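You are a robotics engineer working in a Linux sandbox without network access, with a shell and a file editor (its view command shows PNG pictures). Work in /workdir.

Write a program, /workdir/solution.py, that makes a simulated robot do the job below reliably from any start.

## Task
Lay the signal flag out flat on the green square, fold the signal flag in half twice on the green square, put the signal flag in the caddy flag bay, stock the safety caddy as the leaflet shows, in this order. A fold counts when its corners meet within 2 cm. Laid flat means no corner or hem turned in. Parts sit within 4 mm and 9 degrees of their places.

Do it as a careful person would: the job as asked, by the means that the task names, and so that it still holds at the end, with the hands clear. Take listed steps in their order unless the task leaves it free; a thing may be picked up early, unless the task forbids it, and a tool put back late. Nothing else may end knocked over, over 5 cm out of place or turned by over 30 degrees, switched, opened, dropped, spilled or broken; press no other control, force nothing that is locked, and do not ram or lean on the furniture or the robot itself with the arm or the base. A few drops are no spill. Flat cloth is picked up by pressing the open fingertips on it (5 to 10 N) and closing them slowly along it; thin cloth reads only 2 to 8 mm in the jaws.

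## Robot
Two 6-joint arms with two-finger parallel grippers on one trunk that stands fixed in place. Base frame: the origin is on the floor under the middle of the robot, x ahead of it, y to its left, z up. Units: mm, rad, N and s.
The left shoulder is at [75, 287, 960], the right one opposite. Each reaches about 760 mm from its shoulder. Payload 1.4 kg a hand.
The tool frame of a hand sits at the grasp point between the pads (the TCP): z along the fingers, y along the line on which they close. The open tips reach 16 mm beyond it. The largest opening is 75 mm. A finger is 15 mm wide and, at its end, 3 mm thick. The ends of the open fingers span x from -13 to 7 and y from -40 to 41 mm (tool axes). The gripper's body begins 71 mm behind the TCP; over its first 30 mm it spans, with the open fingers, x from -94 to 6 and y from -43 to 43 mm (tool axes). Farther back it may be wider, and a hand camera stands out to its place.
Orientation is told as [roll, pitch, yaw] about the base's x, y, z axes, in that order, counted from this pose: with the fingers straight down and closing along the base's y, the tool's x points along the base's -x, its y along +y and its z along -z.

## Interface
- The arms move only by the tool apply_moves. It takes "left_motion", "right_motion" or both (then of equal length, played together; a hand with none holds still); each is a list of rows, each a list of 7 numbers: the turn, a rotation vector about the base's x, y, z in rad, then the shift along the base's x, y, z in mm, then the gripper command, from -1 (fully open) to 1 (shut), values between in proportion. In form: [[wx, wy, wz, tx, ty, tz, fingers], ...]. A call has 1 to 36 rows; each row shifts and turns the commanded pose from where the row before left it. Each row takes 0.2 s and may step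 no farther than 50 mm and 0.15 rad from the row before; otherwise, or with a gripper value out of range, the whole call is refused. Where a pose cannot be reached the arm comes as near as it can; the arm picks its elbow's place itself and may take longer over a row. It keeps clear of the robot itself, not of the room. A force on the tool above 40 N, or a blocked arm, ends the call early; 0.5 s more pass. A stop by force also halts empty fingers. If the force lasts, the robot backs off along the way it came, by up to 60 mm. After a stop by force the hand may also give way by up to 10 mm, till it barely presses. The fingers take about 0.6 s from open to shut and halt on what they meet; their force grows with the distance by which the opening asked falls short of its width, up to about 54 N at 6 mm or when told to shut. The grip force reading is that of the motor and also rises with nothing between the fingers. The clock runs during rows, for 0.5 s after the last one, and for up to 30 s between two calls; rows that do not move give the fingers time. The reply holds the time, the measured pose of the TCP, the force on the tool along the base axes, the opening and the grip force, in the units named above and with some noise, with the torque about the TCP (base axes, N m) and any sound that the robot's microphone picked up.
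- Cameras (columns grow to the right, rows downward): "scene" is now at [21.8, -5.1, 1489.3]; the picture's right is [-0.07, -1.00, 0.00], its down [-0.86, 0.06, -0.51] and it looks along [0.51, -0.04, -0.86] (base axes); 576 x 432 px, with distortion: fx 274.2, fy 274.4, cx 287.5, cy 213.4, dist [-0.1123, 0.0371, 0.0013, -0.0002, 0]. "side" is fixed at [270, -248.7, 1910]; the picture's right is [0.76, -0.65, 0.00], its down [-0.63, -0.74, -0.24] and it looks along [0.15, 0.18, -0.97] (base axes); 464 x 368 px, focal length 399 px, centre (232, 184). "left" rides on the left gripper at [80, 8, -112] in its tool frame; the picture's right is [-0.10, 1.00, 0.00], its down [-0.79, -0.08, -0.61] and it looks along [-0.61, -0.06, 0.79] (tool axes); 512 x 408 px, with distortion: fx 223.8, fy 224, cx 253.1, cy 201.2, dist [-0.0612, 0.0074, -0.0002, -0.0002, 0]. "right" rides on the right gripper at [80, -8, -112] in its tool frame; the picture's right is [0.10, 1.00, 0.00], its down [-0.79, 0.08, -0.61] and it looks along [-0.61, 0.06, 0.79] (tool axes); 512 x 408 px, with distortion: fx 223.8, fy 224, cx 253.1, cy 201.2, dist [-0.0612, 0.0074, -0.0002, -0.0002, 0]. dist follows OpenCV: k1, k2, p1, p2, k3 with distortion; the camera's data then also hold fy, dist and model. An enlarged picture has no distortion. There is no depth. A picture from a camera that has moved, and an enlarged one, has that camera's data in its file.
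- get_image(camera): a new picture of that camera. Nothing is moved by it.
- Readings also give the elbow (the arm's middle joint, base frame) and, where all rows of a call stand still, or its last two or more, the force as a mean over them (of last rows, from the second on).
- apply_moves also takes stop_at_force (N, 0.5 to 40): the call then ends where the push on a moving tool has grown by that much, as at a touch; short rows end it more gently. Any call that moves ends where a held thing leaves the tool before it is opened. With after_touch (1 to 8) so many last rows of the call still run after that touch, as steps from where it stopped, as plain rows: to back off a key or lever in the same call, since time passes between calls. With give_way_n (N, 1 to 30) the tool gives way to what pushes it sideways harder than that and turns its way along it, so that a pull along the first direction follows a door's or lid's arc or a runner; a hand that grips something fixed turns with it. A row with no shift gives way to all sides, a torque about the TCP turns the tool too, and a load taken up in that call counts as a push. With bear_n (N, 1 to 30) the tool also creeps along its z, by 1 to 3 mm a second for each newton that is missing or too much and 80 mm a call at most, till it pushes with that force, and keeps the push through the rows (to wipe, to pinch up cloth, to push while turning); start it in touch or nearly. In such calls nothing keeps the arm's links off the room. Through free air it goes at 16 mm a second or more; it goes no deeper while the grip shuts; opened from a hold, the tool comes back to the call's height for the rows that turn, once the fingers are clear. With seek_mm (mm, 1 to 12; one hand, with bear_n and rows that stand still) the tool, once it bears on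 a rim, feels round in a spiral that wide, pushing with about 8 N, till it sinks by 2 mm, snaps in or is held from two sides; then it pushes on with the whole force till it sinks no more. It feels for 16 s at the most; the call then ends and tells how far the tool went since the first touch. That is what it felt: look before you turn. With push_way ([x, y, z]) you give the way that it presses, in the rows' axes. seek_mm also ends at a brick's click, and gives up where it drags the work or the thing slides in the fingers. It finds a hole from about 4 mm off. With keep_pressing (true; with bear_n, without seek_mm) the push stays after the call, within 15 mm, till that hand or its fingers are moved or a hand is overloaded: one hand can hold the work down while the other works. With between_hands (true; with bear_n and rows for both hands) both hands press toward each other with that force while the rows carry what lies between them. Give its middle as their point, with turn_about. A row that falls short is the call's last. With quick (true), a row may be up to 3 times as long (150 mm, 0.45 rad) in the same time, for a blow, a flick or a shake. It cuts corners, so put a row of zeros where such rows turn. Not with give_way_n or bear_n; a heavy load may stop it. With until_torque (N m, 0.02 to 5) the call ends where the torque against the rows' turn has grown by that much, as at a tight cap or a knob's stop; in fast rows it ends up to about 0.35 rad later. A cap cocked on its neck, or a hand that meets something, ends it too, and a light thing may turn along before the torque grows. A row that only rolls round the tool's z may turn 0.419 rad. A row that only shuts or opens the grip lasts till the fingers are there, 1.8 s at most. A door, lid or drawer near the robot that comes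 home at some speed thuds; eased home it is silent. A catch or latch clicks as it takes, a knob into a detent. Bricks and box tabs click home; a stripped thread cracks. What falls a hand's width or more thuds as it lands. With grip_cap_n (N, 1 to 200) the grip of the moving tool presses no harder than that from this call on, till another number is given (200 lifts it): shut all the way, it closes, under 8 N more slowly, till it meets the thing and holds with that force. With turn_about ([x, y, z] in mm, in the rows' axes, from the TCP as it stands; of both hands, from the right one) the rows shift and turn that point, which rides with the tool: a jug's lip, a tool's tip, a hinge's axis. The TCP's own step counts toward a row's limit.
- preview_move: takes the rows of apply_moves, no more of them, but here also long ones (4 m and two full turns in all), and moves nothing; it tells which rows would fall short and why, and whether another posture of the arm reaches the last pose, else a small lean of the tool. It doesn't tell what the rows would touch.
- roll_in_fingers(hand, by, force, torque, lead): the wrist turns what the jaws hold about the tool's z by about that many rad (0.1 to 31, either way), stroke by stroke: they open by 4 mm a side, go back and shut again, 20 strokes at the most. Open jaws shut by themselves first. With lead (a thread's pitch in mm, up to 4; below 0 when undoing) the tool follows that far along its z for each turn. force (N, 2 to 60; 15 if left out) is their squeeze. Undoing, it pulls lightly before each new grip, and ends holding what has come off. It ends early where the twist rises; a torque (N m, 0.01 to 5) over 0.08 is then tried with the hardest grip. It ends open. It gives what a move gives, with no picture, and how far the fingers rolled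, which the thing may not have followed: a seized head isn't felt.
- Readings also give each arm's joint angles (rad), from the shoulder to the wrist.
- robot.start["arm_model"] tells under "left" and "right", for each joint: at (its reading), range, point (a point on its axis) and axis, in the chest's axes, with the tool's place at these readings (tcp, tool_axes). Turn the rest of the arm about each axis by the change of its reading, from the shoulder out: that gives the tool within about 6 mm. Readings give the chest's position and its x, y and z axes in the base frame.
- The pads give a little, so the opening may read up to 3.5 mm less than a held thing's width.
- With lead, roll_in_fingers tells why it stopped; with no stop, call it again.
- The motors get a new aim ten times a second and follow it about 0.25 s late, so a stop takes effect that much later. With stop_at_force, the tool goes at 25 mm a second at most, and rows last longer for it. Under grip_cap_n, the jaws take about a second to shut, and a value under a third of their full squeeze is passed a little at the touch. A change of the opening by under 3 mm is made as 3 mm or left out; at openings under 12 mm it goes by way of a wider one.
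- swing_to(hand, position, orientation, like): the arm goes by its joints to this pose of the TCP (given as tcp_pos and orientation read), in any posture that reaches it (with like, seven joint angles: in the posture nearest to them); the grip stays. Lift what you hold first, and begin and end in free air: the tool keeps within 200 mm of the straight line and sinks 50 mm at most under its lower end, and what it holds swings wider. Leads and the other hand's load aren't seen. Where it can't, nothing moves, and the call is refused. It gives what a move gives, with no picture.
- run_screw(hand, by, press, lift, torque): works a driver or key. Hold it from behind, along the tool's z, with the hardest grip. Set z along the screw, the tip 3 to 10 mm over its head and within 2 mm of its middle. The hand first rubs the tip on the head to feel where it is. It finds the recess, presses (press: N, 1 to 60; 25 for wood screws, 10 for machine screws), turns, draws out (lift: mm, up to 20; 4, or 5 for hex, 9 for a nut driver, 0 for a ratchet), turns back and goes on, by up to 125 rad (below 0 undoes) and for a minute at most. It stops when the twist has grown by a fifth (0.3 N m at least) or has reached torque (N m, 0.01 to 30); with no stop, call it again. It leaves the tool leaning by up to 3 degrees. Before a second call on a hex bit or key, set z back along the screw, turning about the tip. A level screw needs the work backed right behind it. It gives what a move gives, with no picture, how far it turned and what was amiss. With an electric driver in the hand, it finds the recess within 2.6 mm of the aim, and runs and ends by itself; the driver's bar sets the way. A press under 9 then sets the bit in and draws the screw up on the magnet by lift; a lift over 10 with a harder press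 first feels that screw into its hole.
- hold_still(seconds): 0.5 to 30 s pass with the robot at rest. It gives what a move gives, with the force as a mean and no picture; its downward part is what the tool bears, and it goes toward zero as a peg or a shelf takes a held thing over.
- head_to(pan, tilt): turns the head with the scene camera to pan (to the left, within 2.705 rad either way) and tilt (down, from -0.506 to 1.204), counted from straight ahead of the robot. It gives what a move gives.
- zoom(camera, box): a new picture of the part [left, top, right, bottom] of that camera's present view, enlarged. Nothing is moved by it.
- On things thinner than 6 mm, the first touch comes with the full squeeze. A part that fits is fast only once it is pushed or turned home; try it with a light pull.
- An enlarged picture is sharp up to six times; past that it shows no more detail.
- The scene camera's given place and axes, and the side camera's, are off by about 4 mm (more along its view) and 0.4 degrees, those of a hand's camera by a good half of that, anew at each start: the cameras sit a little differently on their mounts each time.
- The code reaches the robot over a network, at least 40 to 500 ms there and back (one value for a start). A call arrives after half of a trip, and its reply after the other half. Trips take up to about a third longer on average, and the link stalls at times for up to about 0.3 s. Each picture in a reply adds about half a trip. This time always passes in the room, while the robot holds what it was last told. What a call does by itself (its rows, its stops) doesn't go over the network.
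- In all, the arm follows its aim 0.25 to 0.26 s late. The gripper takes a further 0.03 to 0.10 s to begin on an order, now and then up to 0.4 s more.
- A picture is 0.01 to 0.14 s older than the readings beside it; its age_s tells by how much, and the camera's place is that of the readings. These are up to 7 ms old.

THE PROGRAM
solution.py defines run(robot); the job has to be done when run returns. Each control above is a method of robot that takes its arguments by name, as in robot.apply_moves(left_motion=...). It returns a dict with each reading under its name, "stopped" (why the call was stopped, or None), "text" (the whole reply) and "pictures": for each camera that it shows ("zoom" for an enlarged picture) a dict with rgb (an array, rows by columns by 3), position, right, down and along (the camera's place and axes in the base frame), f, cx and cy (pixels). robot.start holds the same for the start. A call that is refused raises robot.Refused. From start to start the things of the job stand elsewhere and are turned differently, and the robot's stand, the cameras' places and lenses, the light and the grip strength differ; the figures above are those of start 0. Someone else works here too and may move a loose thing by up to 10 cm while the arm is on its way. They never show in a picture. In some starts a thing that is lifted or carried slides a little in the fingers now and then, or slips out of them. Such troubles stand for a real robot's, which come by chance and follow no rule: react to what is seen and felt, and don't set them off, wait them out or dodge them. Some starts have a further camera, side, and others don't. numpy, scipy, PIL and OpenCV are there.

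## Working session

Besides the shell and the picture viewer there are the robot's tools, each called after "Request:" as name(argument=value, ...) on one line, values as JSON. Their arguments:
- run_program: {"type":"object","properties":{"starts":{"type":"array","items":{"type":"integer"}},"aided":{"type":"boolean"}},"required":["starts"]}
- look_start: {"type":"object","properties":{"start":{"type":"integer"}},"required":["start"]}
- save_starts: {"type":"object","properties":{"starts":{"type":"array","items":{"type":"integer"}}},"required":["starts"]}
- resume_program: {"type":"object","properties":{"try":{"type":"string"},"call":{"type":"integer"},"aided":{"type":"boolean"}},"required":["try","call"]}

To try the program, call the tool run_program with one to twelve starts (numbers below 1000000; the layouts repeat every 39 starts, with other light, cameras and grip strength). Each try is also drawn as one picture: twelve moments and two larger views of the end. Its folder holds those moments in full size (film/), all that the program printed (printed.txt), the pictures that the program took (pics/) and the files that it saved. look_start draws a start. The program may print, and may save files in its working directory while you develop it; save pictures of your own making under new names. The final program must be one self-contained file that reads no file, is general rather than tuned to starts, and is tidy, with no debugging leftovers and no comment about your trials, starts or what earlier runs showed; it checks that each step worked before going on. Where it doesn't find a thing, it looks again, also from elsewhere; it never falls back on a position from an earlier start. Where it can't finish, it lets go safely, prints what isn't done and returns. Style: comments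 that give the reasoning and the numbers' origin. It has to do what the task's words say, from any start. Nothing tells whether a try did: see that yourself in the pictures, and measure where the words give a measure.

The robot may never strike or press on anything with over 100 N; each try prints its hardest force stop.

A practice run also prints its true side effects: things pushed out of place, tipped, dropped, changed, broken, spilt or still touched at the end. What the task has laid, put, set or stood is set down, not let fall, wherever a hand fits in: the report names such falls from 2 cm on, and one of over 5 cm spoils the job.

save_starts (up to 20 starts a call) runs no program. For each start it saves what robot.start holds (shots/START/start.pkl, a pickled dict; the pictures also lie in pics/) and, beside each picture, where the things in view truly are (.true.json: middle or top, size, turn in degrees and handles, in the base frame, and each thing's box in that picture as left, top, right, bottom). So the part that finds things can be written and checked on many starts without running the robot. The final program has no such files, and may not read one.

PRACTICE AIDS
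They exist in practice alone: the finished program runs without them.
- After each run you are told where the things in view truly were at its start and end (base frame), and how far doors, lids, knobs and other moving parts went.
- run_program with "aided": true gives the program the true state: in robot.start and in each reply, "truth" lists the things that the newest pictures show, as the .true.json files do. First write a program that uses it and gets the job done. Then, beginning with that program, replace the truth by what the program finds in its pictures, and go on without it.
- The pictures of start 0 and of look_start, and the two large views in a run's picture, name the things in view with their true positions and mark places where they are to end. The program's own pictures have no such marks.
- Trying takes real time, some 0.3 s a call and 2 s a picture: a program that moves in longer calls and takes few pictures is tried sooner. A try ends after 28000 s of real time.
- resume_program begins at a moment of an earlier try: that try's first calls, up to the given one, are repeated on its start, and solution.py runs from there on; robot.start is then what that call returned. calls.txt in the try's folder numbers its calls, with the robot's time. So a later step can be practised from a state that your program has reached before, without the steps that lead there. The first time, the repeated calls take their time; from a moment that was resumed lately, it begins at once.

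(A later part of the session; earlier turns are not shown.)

View /workdir/v/m.png

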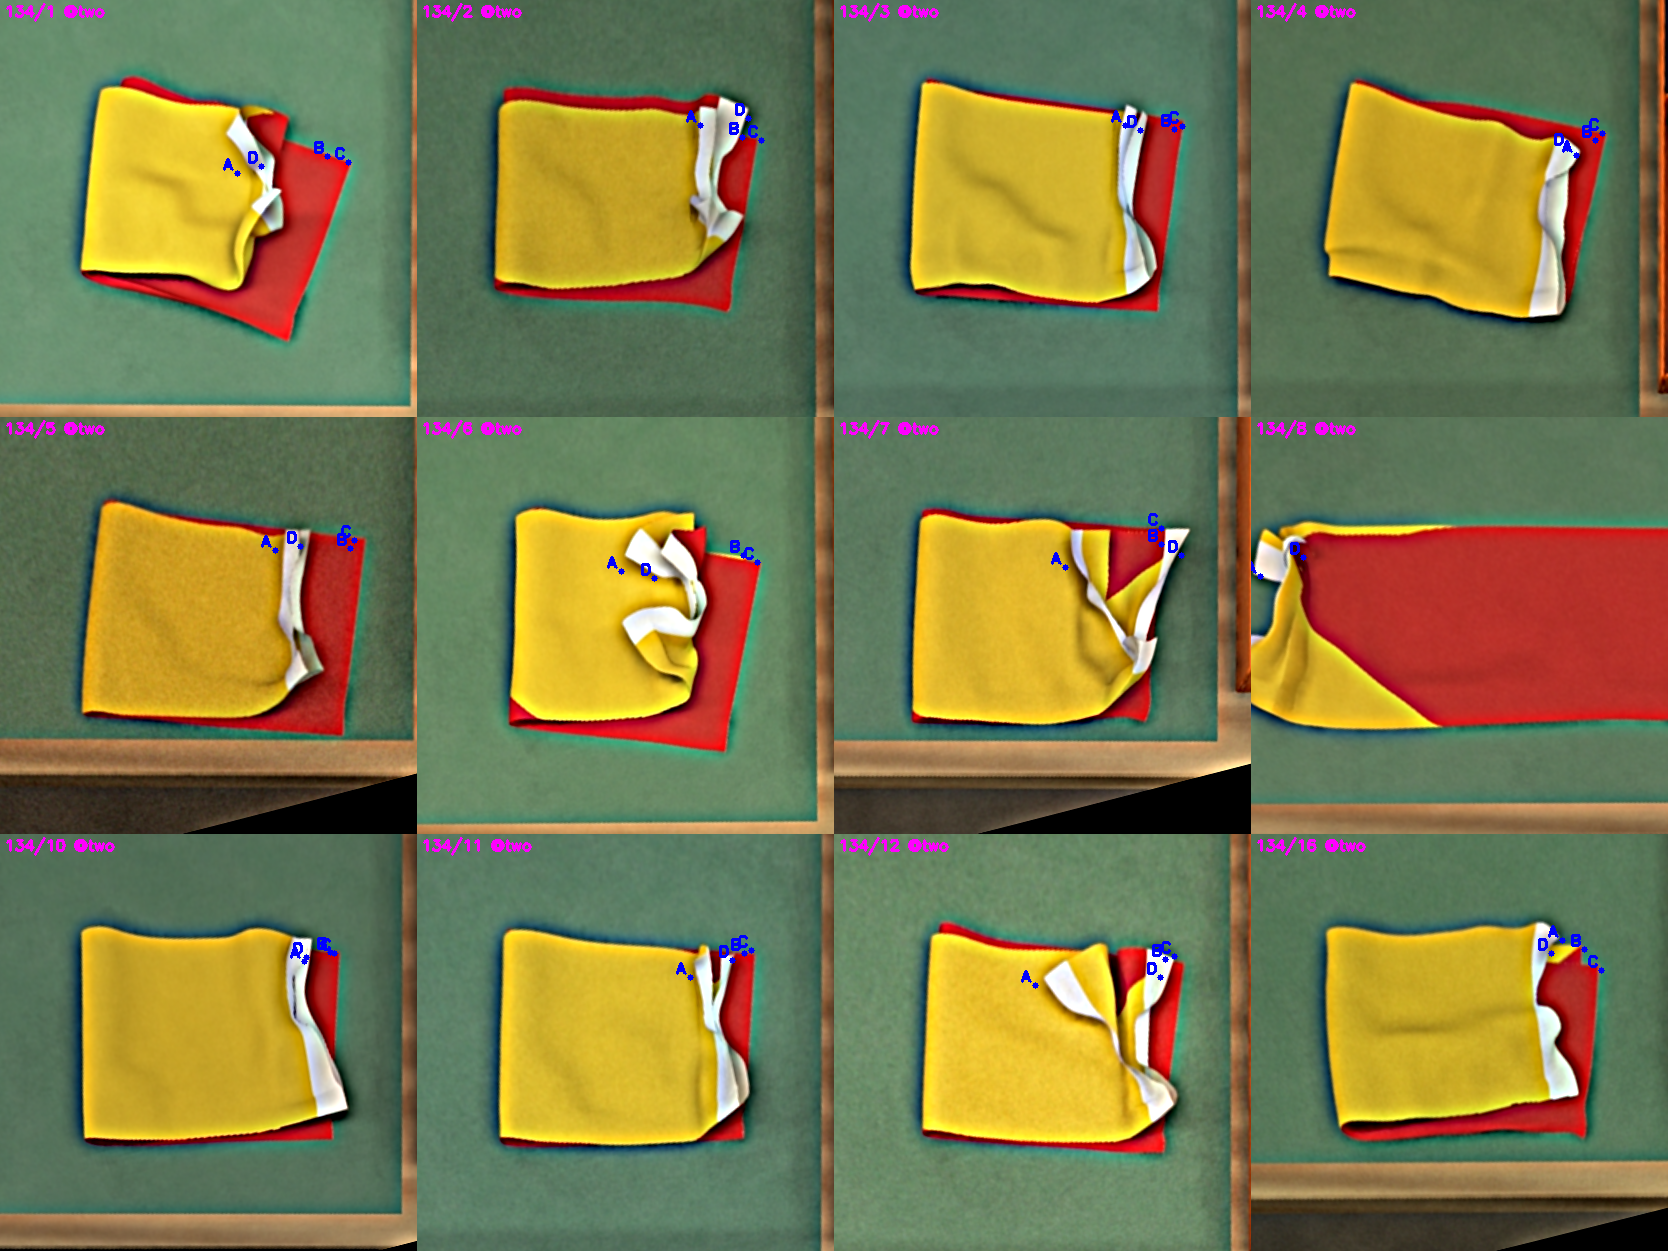

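```bash
cd /workdir && cat > /tmp/h.py <<'E'
import cv2,glob,numpy as np,sys
ims=[]
for s in (4,10,16,3,5,7):
  for tag in ('hdown','hswept','rlifted','rover','rlanded','ropened'):
    f=sorted(glob.glob('/workdir/runs/134_start%d/s*_%s.png'%(s,tag)))[0]
    im=cv2.imread(f)
    if tag[0]=='h': im=im[::-1,::-1]
    k=280/im.shape[1]; im=cv2.resize(im,None,fx=k,fy=k,interpolation=cv2.INTER_AREA); o=np.zeros((200,280,3),np.uint8); h=min(200,im.shape[0]); a=(im.shape[0]-h)//2; o[:h]=im[a:a+h,:280]
    cv2.putText(o,'%d %s'%(s,tag),(4,14),0,.5,(255,0,255),1); ims.append(o)
cv2.imwrite('/workdir/v/m.png',np.vstack([np.hstack(ims[i:i+6]) for i in range(0,len(ims),6)]))
E
python3 /tmp/h.py; for s in 4 10 16 3; do grep -E "lifted|landed|opened|goal|FOLDED|carried" runs/134_start$s/log.txt | tail -12 | head -11| cut -c1-120; echo; done
```

```text
1447 #217 carried [554.11 396.04 893.84] 1.6 [557.44  60.77 895.78] 1.6
1509 #220 carried [321.1  402.8  750.91] 1.6 [327.12  68.58 755.13] 1.6
1541 #227 FOLDED [376. 238.  -1.] [130. 367.] 443,414,0 429,48,0 437,48,0 440,403,6 top 19 open 0.44 {'AD': 13, 'BC': 8,
1622 #239 carried [399.37 324.4  801.01] 2.0
1623 #240    lifted 437,320,83 429,53,0 436,53,1 438,314,76 top 94 open 0.35 Bw 51 Cw 44
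1654 #242 goal [390.36  85.51] inset -42.35
1677 #243 carried [394.65 195.1  811.66] 2.0
1707 #246 carried [378.64  69.91 754.28] 2.0
1714 #248    landed 416,67,37 421,22,0 426,16,1 417,60,26 top 46 open 0.23 Bw 1 Cw -2
1726 #251    opened 410,54,38 421,22,0 426,17,1 414,52,27 top 38 open 0.24 Bw 23 Cw 25
1748 #257 FOLDED [376. 121. -11.] [142. 184.] 410,36,7 421,22,0 426,17,1 415,42,2 top 28 open 0.24 {'AD': 9, 'BC': 7, 'A

1035 #172 carried [556.75 344.81 893.7 ] 1.7 [555.87   3.42 895.5 ] 1.7
1109 #175 carried [323.32 345.97 751.29] 1.7 [323.79   4.42 754.53] 1.7
1155 #182 FOLDED [375. 174.   0.] [144. 376.] 441,364,0 444,-13,0 444,-15,1 439,361,2 top 10 open 0.49 {'AD': 4, 'BC': 2
1262 #194 carried [400.37 270.82 801.19] 1.5
1264 #195    lifted 432,283,78 445,-9,0 445,-11,1 435,263,78 top 82 open 0.38 Bw 30 Cw 30
1299 #197 goal [403.72  21.74] inset -40.73
1327 #198 carried [406.08 130.4  812.02] 1.5
1380 #201 carried [403.16  19.13 758.78] 1.5
1393 #203    landed 437,17,31 444,-11,0 443,-14,1 440,17,29 top 34 open 0.24 Bw 27 Cw 30
1413 #206    opened 434,13,23 443,-11,0 443,-14,1 442,13,25 top 25 open 0.24 Bw 23 Cw 26
1444 #212 FOLDED [381.  81.  -1.] [147. 182.] 437,8,22 444,-11,0 443,-14,1 440,6,23 top 23 open 0.24 {'AD': 4, 'BC': 3, 

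1251 #207 carried [605.27 399.37 886.08] 1.6 [613.22  68.32 897.17] 1.6
1313 #210 carried [375.04 409.68 752.4 ] 1.6 [380.41  79.5  752.43] 1.6
1341 #217 FOLDED [438. 250.   3.] [136. 367.] 493,438,4 517,74,0 506,67,1 481,422,13 top 22 open 0.47 {'AD': 22, 'BC': 1
1425 #229 carried [462.71 342.88 801.9 ] 1.2
1426 #230    lifted 493,347,82 516,76,0 505,70,1 486,346,73 top 82 open 0.36 Bw -271 Cw -275
1460 #232 goal [478.66 103.  ] inset -30.08
1482 #233 carried [475.36 211.88 814.83] 1.2
1525 #236 carried [479.58 101.32 761.77] 1.2
1545 #239    landed 509,105,32 514,71,0 499,59,1 502,105,24 top 32 open 0.24 Bw -33 Cw -45
1561 #242    opened 516,86,7 514,71,0 499,59,1 508,92,6 top 28 open 0.25 Bw -13 Cw -31
1600 #248 FOLDED [451. 160.  -0.] [147. 193.] 520,87,0 514,71,0 499,59,1 511,95,1 top 24 open 0.25 {'AD': 12, 'BC': 19, 

1024 #153 carried [565.73 342.82 893.96] 1.9 [555.12   0.98 893.53] 1.6
1121 #156 carried [331.55 351.83 752.36] 1.9 [323.43   9.97 751.65] 1.6
1164 #163 FOLDED [380. 178.  -1.] [145. 374.] 450,366,0 442,-11,0 446,-12,1 450,360,1 top 9 open 0.49 {'AD': 6, 'BC': 4,
1278 #175 carried [408.09 261.67 801.83] 2.3
1280 #176    lifted 449,270,61 443,-5,0 447,-7,1 447,271,66 top 80 open 0.39 Bw -249 Cw -249
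1319 #178 goal [403.55  38.73] inset -42.09
1347 #179 carried [408.31 147.85 813.12] 2.3
1391 #182 carried [400.67  32.88 756.63] 2.3
1421 #186    landed 443,42,10 440,-14,0 442,-20,0 440,43,14 top 33 open 0.25 Bw -54 Cw -59
1440 #189    opened 444,40,18 440,-14,0 441,-20,0 439,39,26 top 42 open 0.25 Bw -52 Cw -58
1464 #195 FOLDED [385.  85.  -6.] [146. 186.] 443,21,19 440,-14,0 442,-20,0 439,10,18 top 28 open 0.25 {'AD': 12, 'BC': 
```

View /workdir/v/m.png

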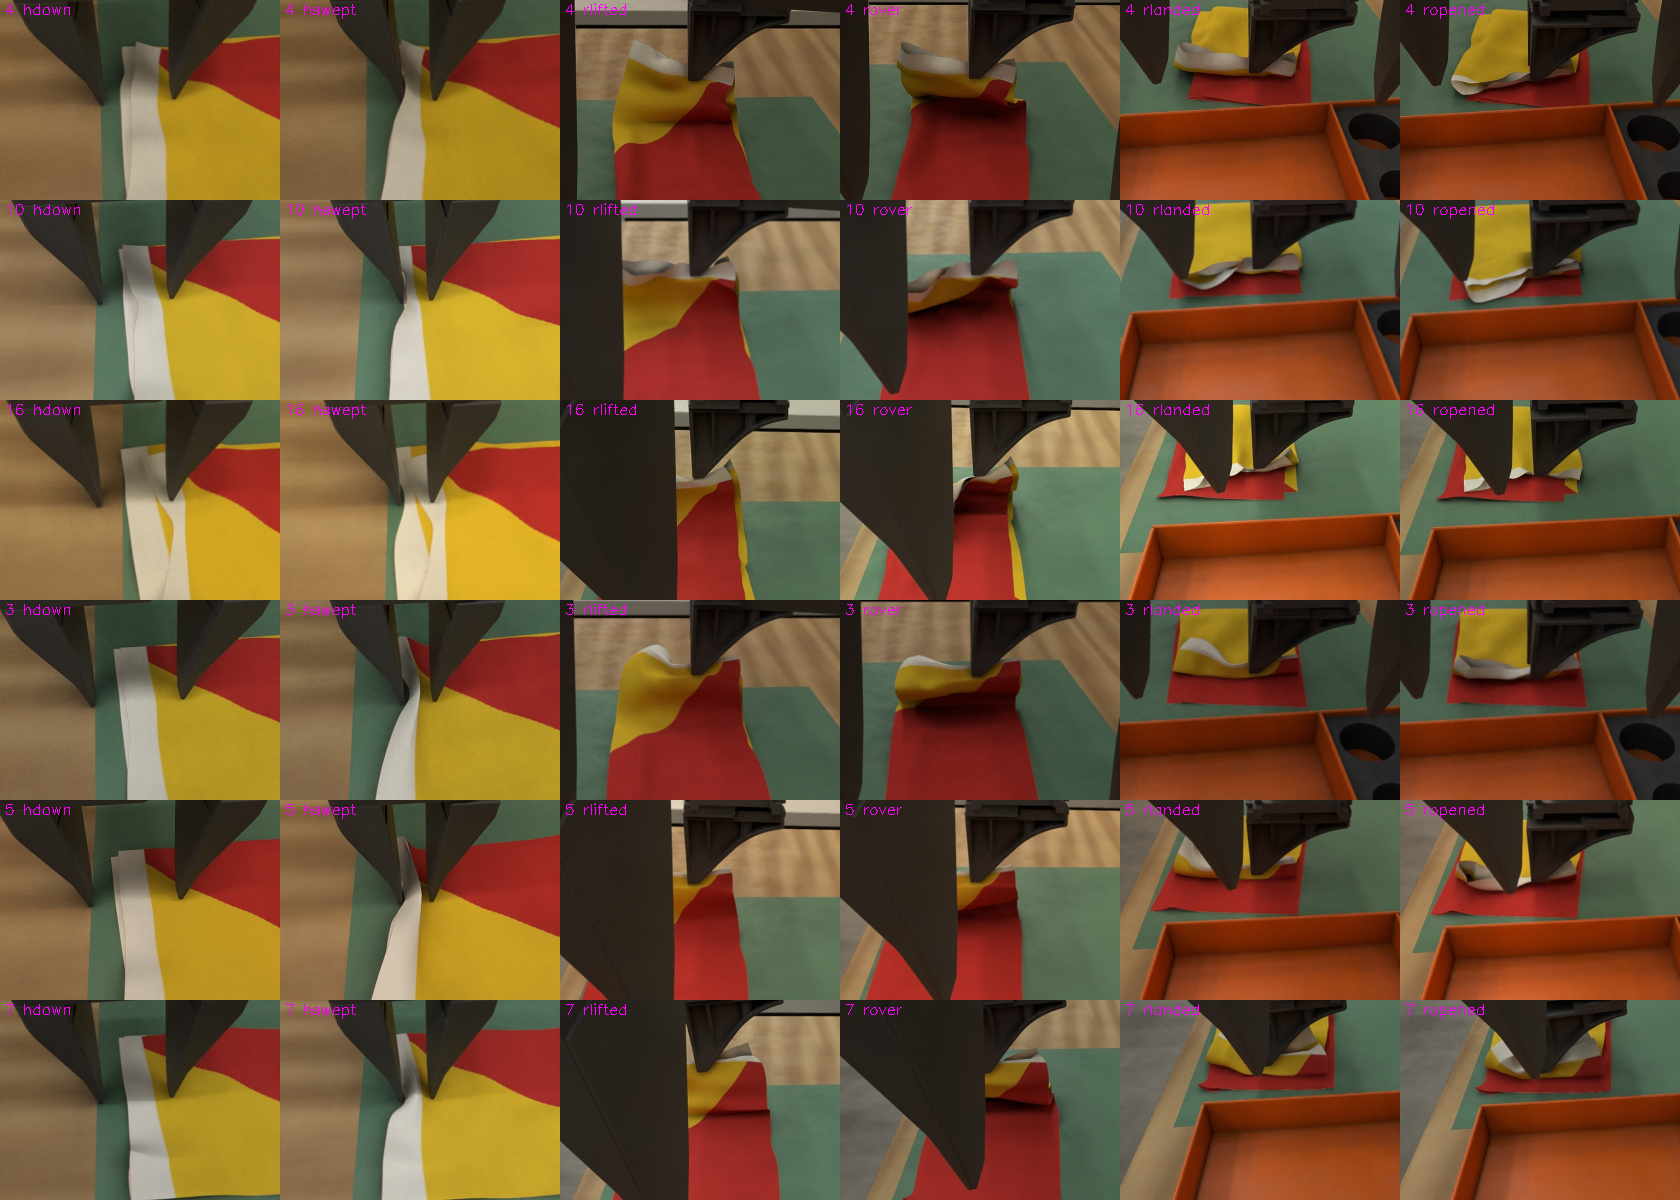

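```bash
cd /workdir && for s in 1 2 6 8 7 12; do grep -E "lifted" runs/134_start$s/log.txt | head -1| cut -c1-120; done; cat > /tmp/h.py <<'E'
import cv2,glob,numpy as np,sys
ims=[]
for s in (1,2,6,8):
  for tag in ('hdown','hswept','rlifted'):
    f=sorted(glob.glob('/workdir/runs/134_start%d/s*_%s.png'%(s,tag)))[0]
    im=cv2.imread(f)
    if tag[0]=='h': im=im[::-1,::-1]
    k=280/im.shape[1]; im=cv2.resize(im,None,fx=k,fy=k,interpolation=cv2.INTER_AREA); o=np.zeros((200,280,3),np.uint8); h=min(200,im.shape[0]); a=(im.shape[0]-h)//2; o[:h]=im[a:a+h,:280]
    cv2.putText(o,'%d %s'%(s,tag),(4,14),0,.5,(255,0,255),1); ims.append(o)
cv2.imwrite('/workdir/v/m.png',np.vstack([np.hstack(ims[i:i+6]) for i in range(0,len(ims),6)]))
E
python3 /tmp/h.py; for s in 1 2 3 4 5 6 7 8 10 11 12 16; do echo -n "$s: "; grep MARK runs/134_start$s/log.txt | awk '{printf "%s:%s ",$4,$1}'; echo; done; awk '{print $1,$2,$3,$4}' runs/134_start3/trace.txt | awk '{d=$2-p; p=$2; printf "%s:%.0f ",$1,d}' | cut -c1-1500
```

```text
1078 #173    lifted 446,395,90 446,101,0 448,97,1 441,352,79 top 95 open 0.37 Bw -35 Cw -38
1184 #174    lifted 429,190,60 441,-96,0 442,-106,1 450,168,94 top 94 open 0.36 Bw 190 Cw 196
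1167 #175    lifted 423,252,58 449,-52,0 448,-57,1 438,227,82 top 89 open 0.39 Bw 131 Cw 134
1092 #173    lifted 442,391,56 446,98,0 449,98,1 429,373,90 top 90 open 0.37 Bw -173 Cw -176
1248 #185    lifted 442,210,80 447,-111,0 459,-108,2 446,204,67 top 80 open 0.40 Bw 173 Cw 161
1304 #175    lifted 425,282,94 441,-20,0 446,-21,1 427,281,86 top 98 open 0.38 Bw 263 Cw 262
1: ready:89 edge:302 dropped:582 flat:749 one:963 two:1559 stowed:1772 
2: ready:91 edge:316 dropped:608 flat:820 one:1073 two:1554 stowed:1770 
3: ready:106 edge:357 dropped:665 flat:865 one:1164 two:1464 stowed:1662 
4: ready:96 edge:338 dropped:693 edge:796 dropped:1121 flat:1304 one:1541 two:1748 stowed:1933 
5: ready:104 edge:311 dropped:632 flat:856 one:1119 two:1410 stowed:1597 
6: ready:96 edge:334 dropped:657 flat:836 one:1048 two:1509 stowed:1704 
7: ready:105 edge:326 dropped:644 flat:867 one:1134 two:1450 stowed:1657 
8: ready:91 edge:337 dropped:604 flat:772 one:992 two:1534 stowed:1680 
10: ready:92 edge:327 dropped:652 flat:911 one:1155 two:1444 stowed:1641 
11: ready:85 edge:298 dropped:575 flat:767 one:1045 two:1304 stowed:1531 
12: ready:109 edge:328 dropped:654 flat:843 one:1191 two:1483 stowed:1684 
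16: ready:90 edge:329 dropped:586 edge:658 dropped:903 flat:1160 one:1341 two:1600 stowed:1789 
1:5 2:4 8:12 11:4 14:4 17:4 20:4 23:5 26:4 29:5 32:6 35:4 36:4 39:4 42:4 45:4 48:4 51:4 54:5 57:7 62:9 63:2 64:2 65:2 66:2 67:8 68:6 69:2 70:5 73:5 74:2 75:2 76:2 77:2 78:8 79:8 80:2 81:2 82:6 85:5 86:2 87:2 88:2 89:2 90:2 91:2 92:2 93:5 96:6 97:6 98:2 98:0 99:2 99:0 100:2 100:0 101:2 101:0 102:2 102:0 103:2 103:0 104:3 104:0 105:2 105:0 107:3 107:0 108:3 108:0 109:3 109:0 110:3 110:0 111:3 111:0 112:3 112:0 113:3 113:0 114:3 114:0 116:2 116:0 117:5 118:6 121:7 122:2 123:2 124:2 125:2 126:8 127:7 128:2 129:4 132:7 133:2 134:2 135:2 136:2 137:8 138:6 139:2 140:6 143:5 144:6 145:2 145:0 146:2 146:0 147:2 147:0 148:2 148:0 149:4 149:0 150:6 150:0 151:2 151:0 153:8 153:0 155:8 155:0 156:1 156:0 158:2 158:0 159:2 159:0 160:3 161:6 164:5 165:1 166:2 167:2 168:2 169:2 171:4 173:2 174:2 175:3 177:7 179:4 182:6 183:1 184:1 185:2 188:3 191:4 192:5 193:6 196:7 197:1 198:2 199:2 200:2 201:2 202:3 203:1 204:2 206:8 207:2 209:2 210:2 211:4 
```

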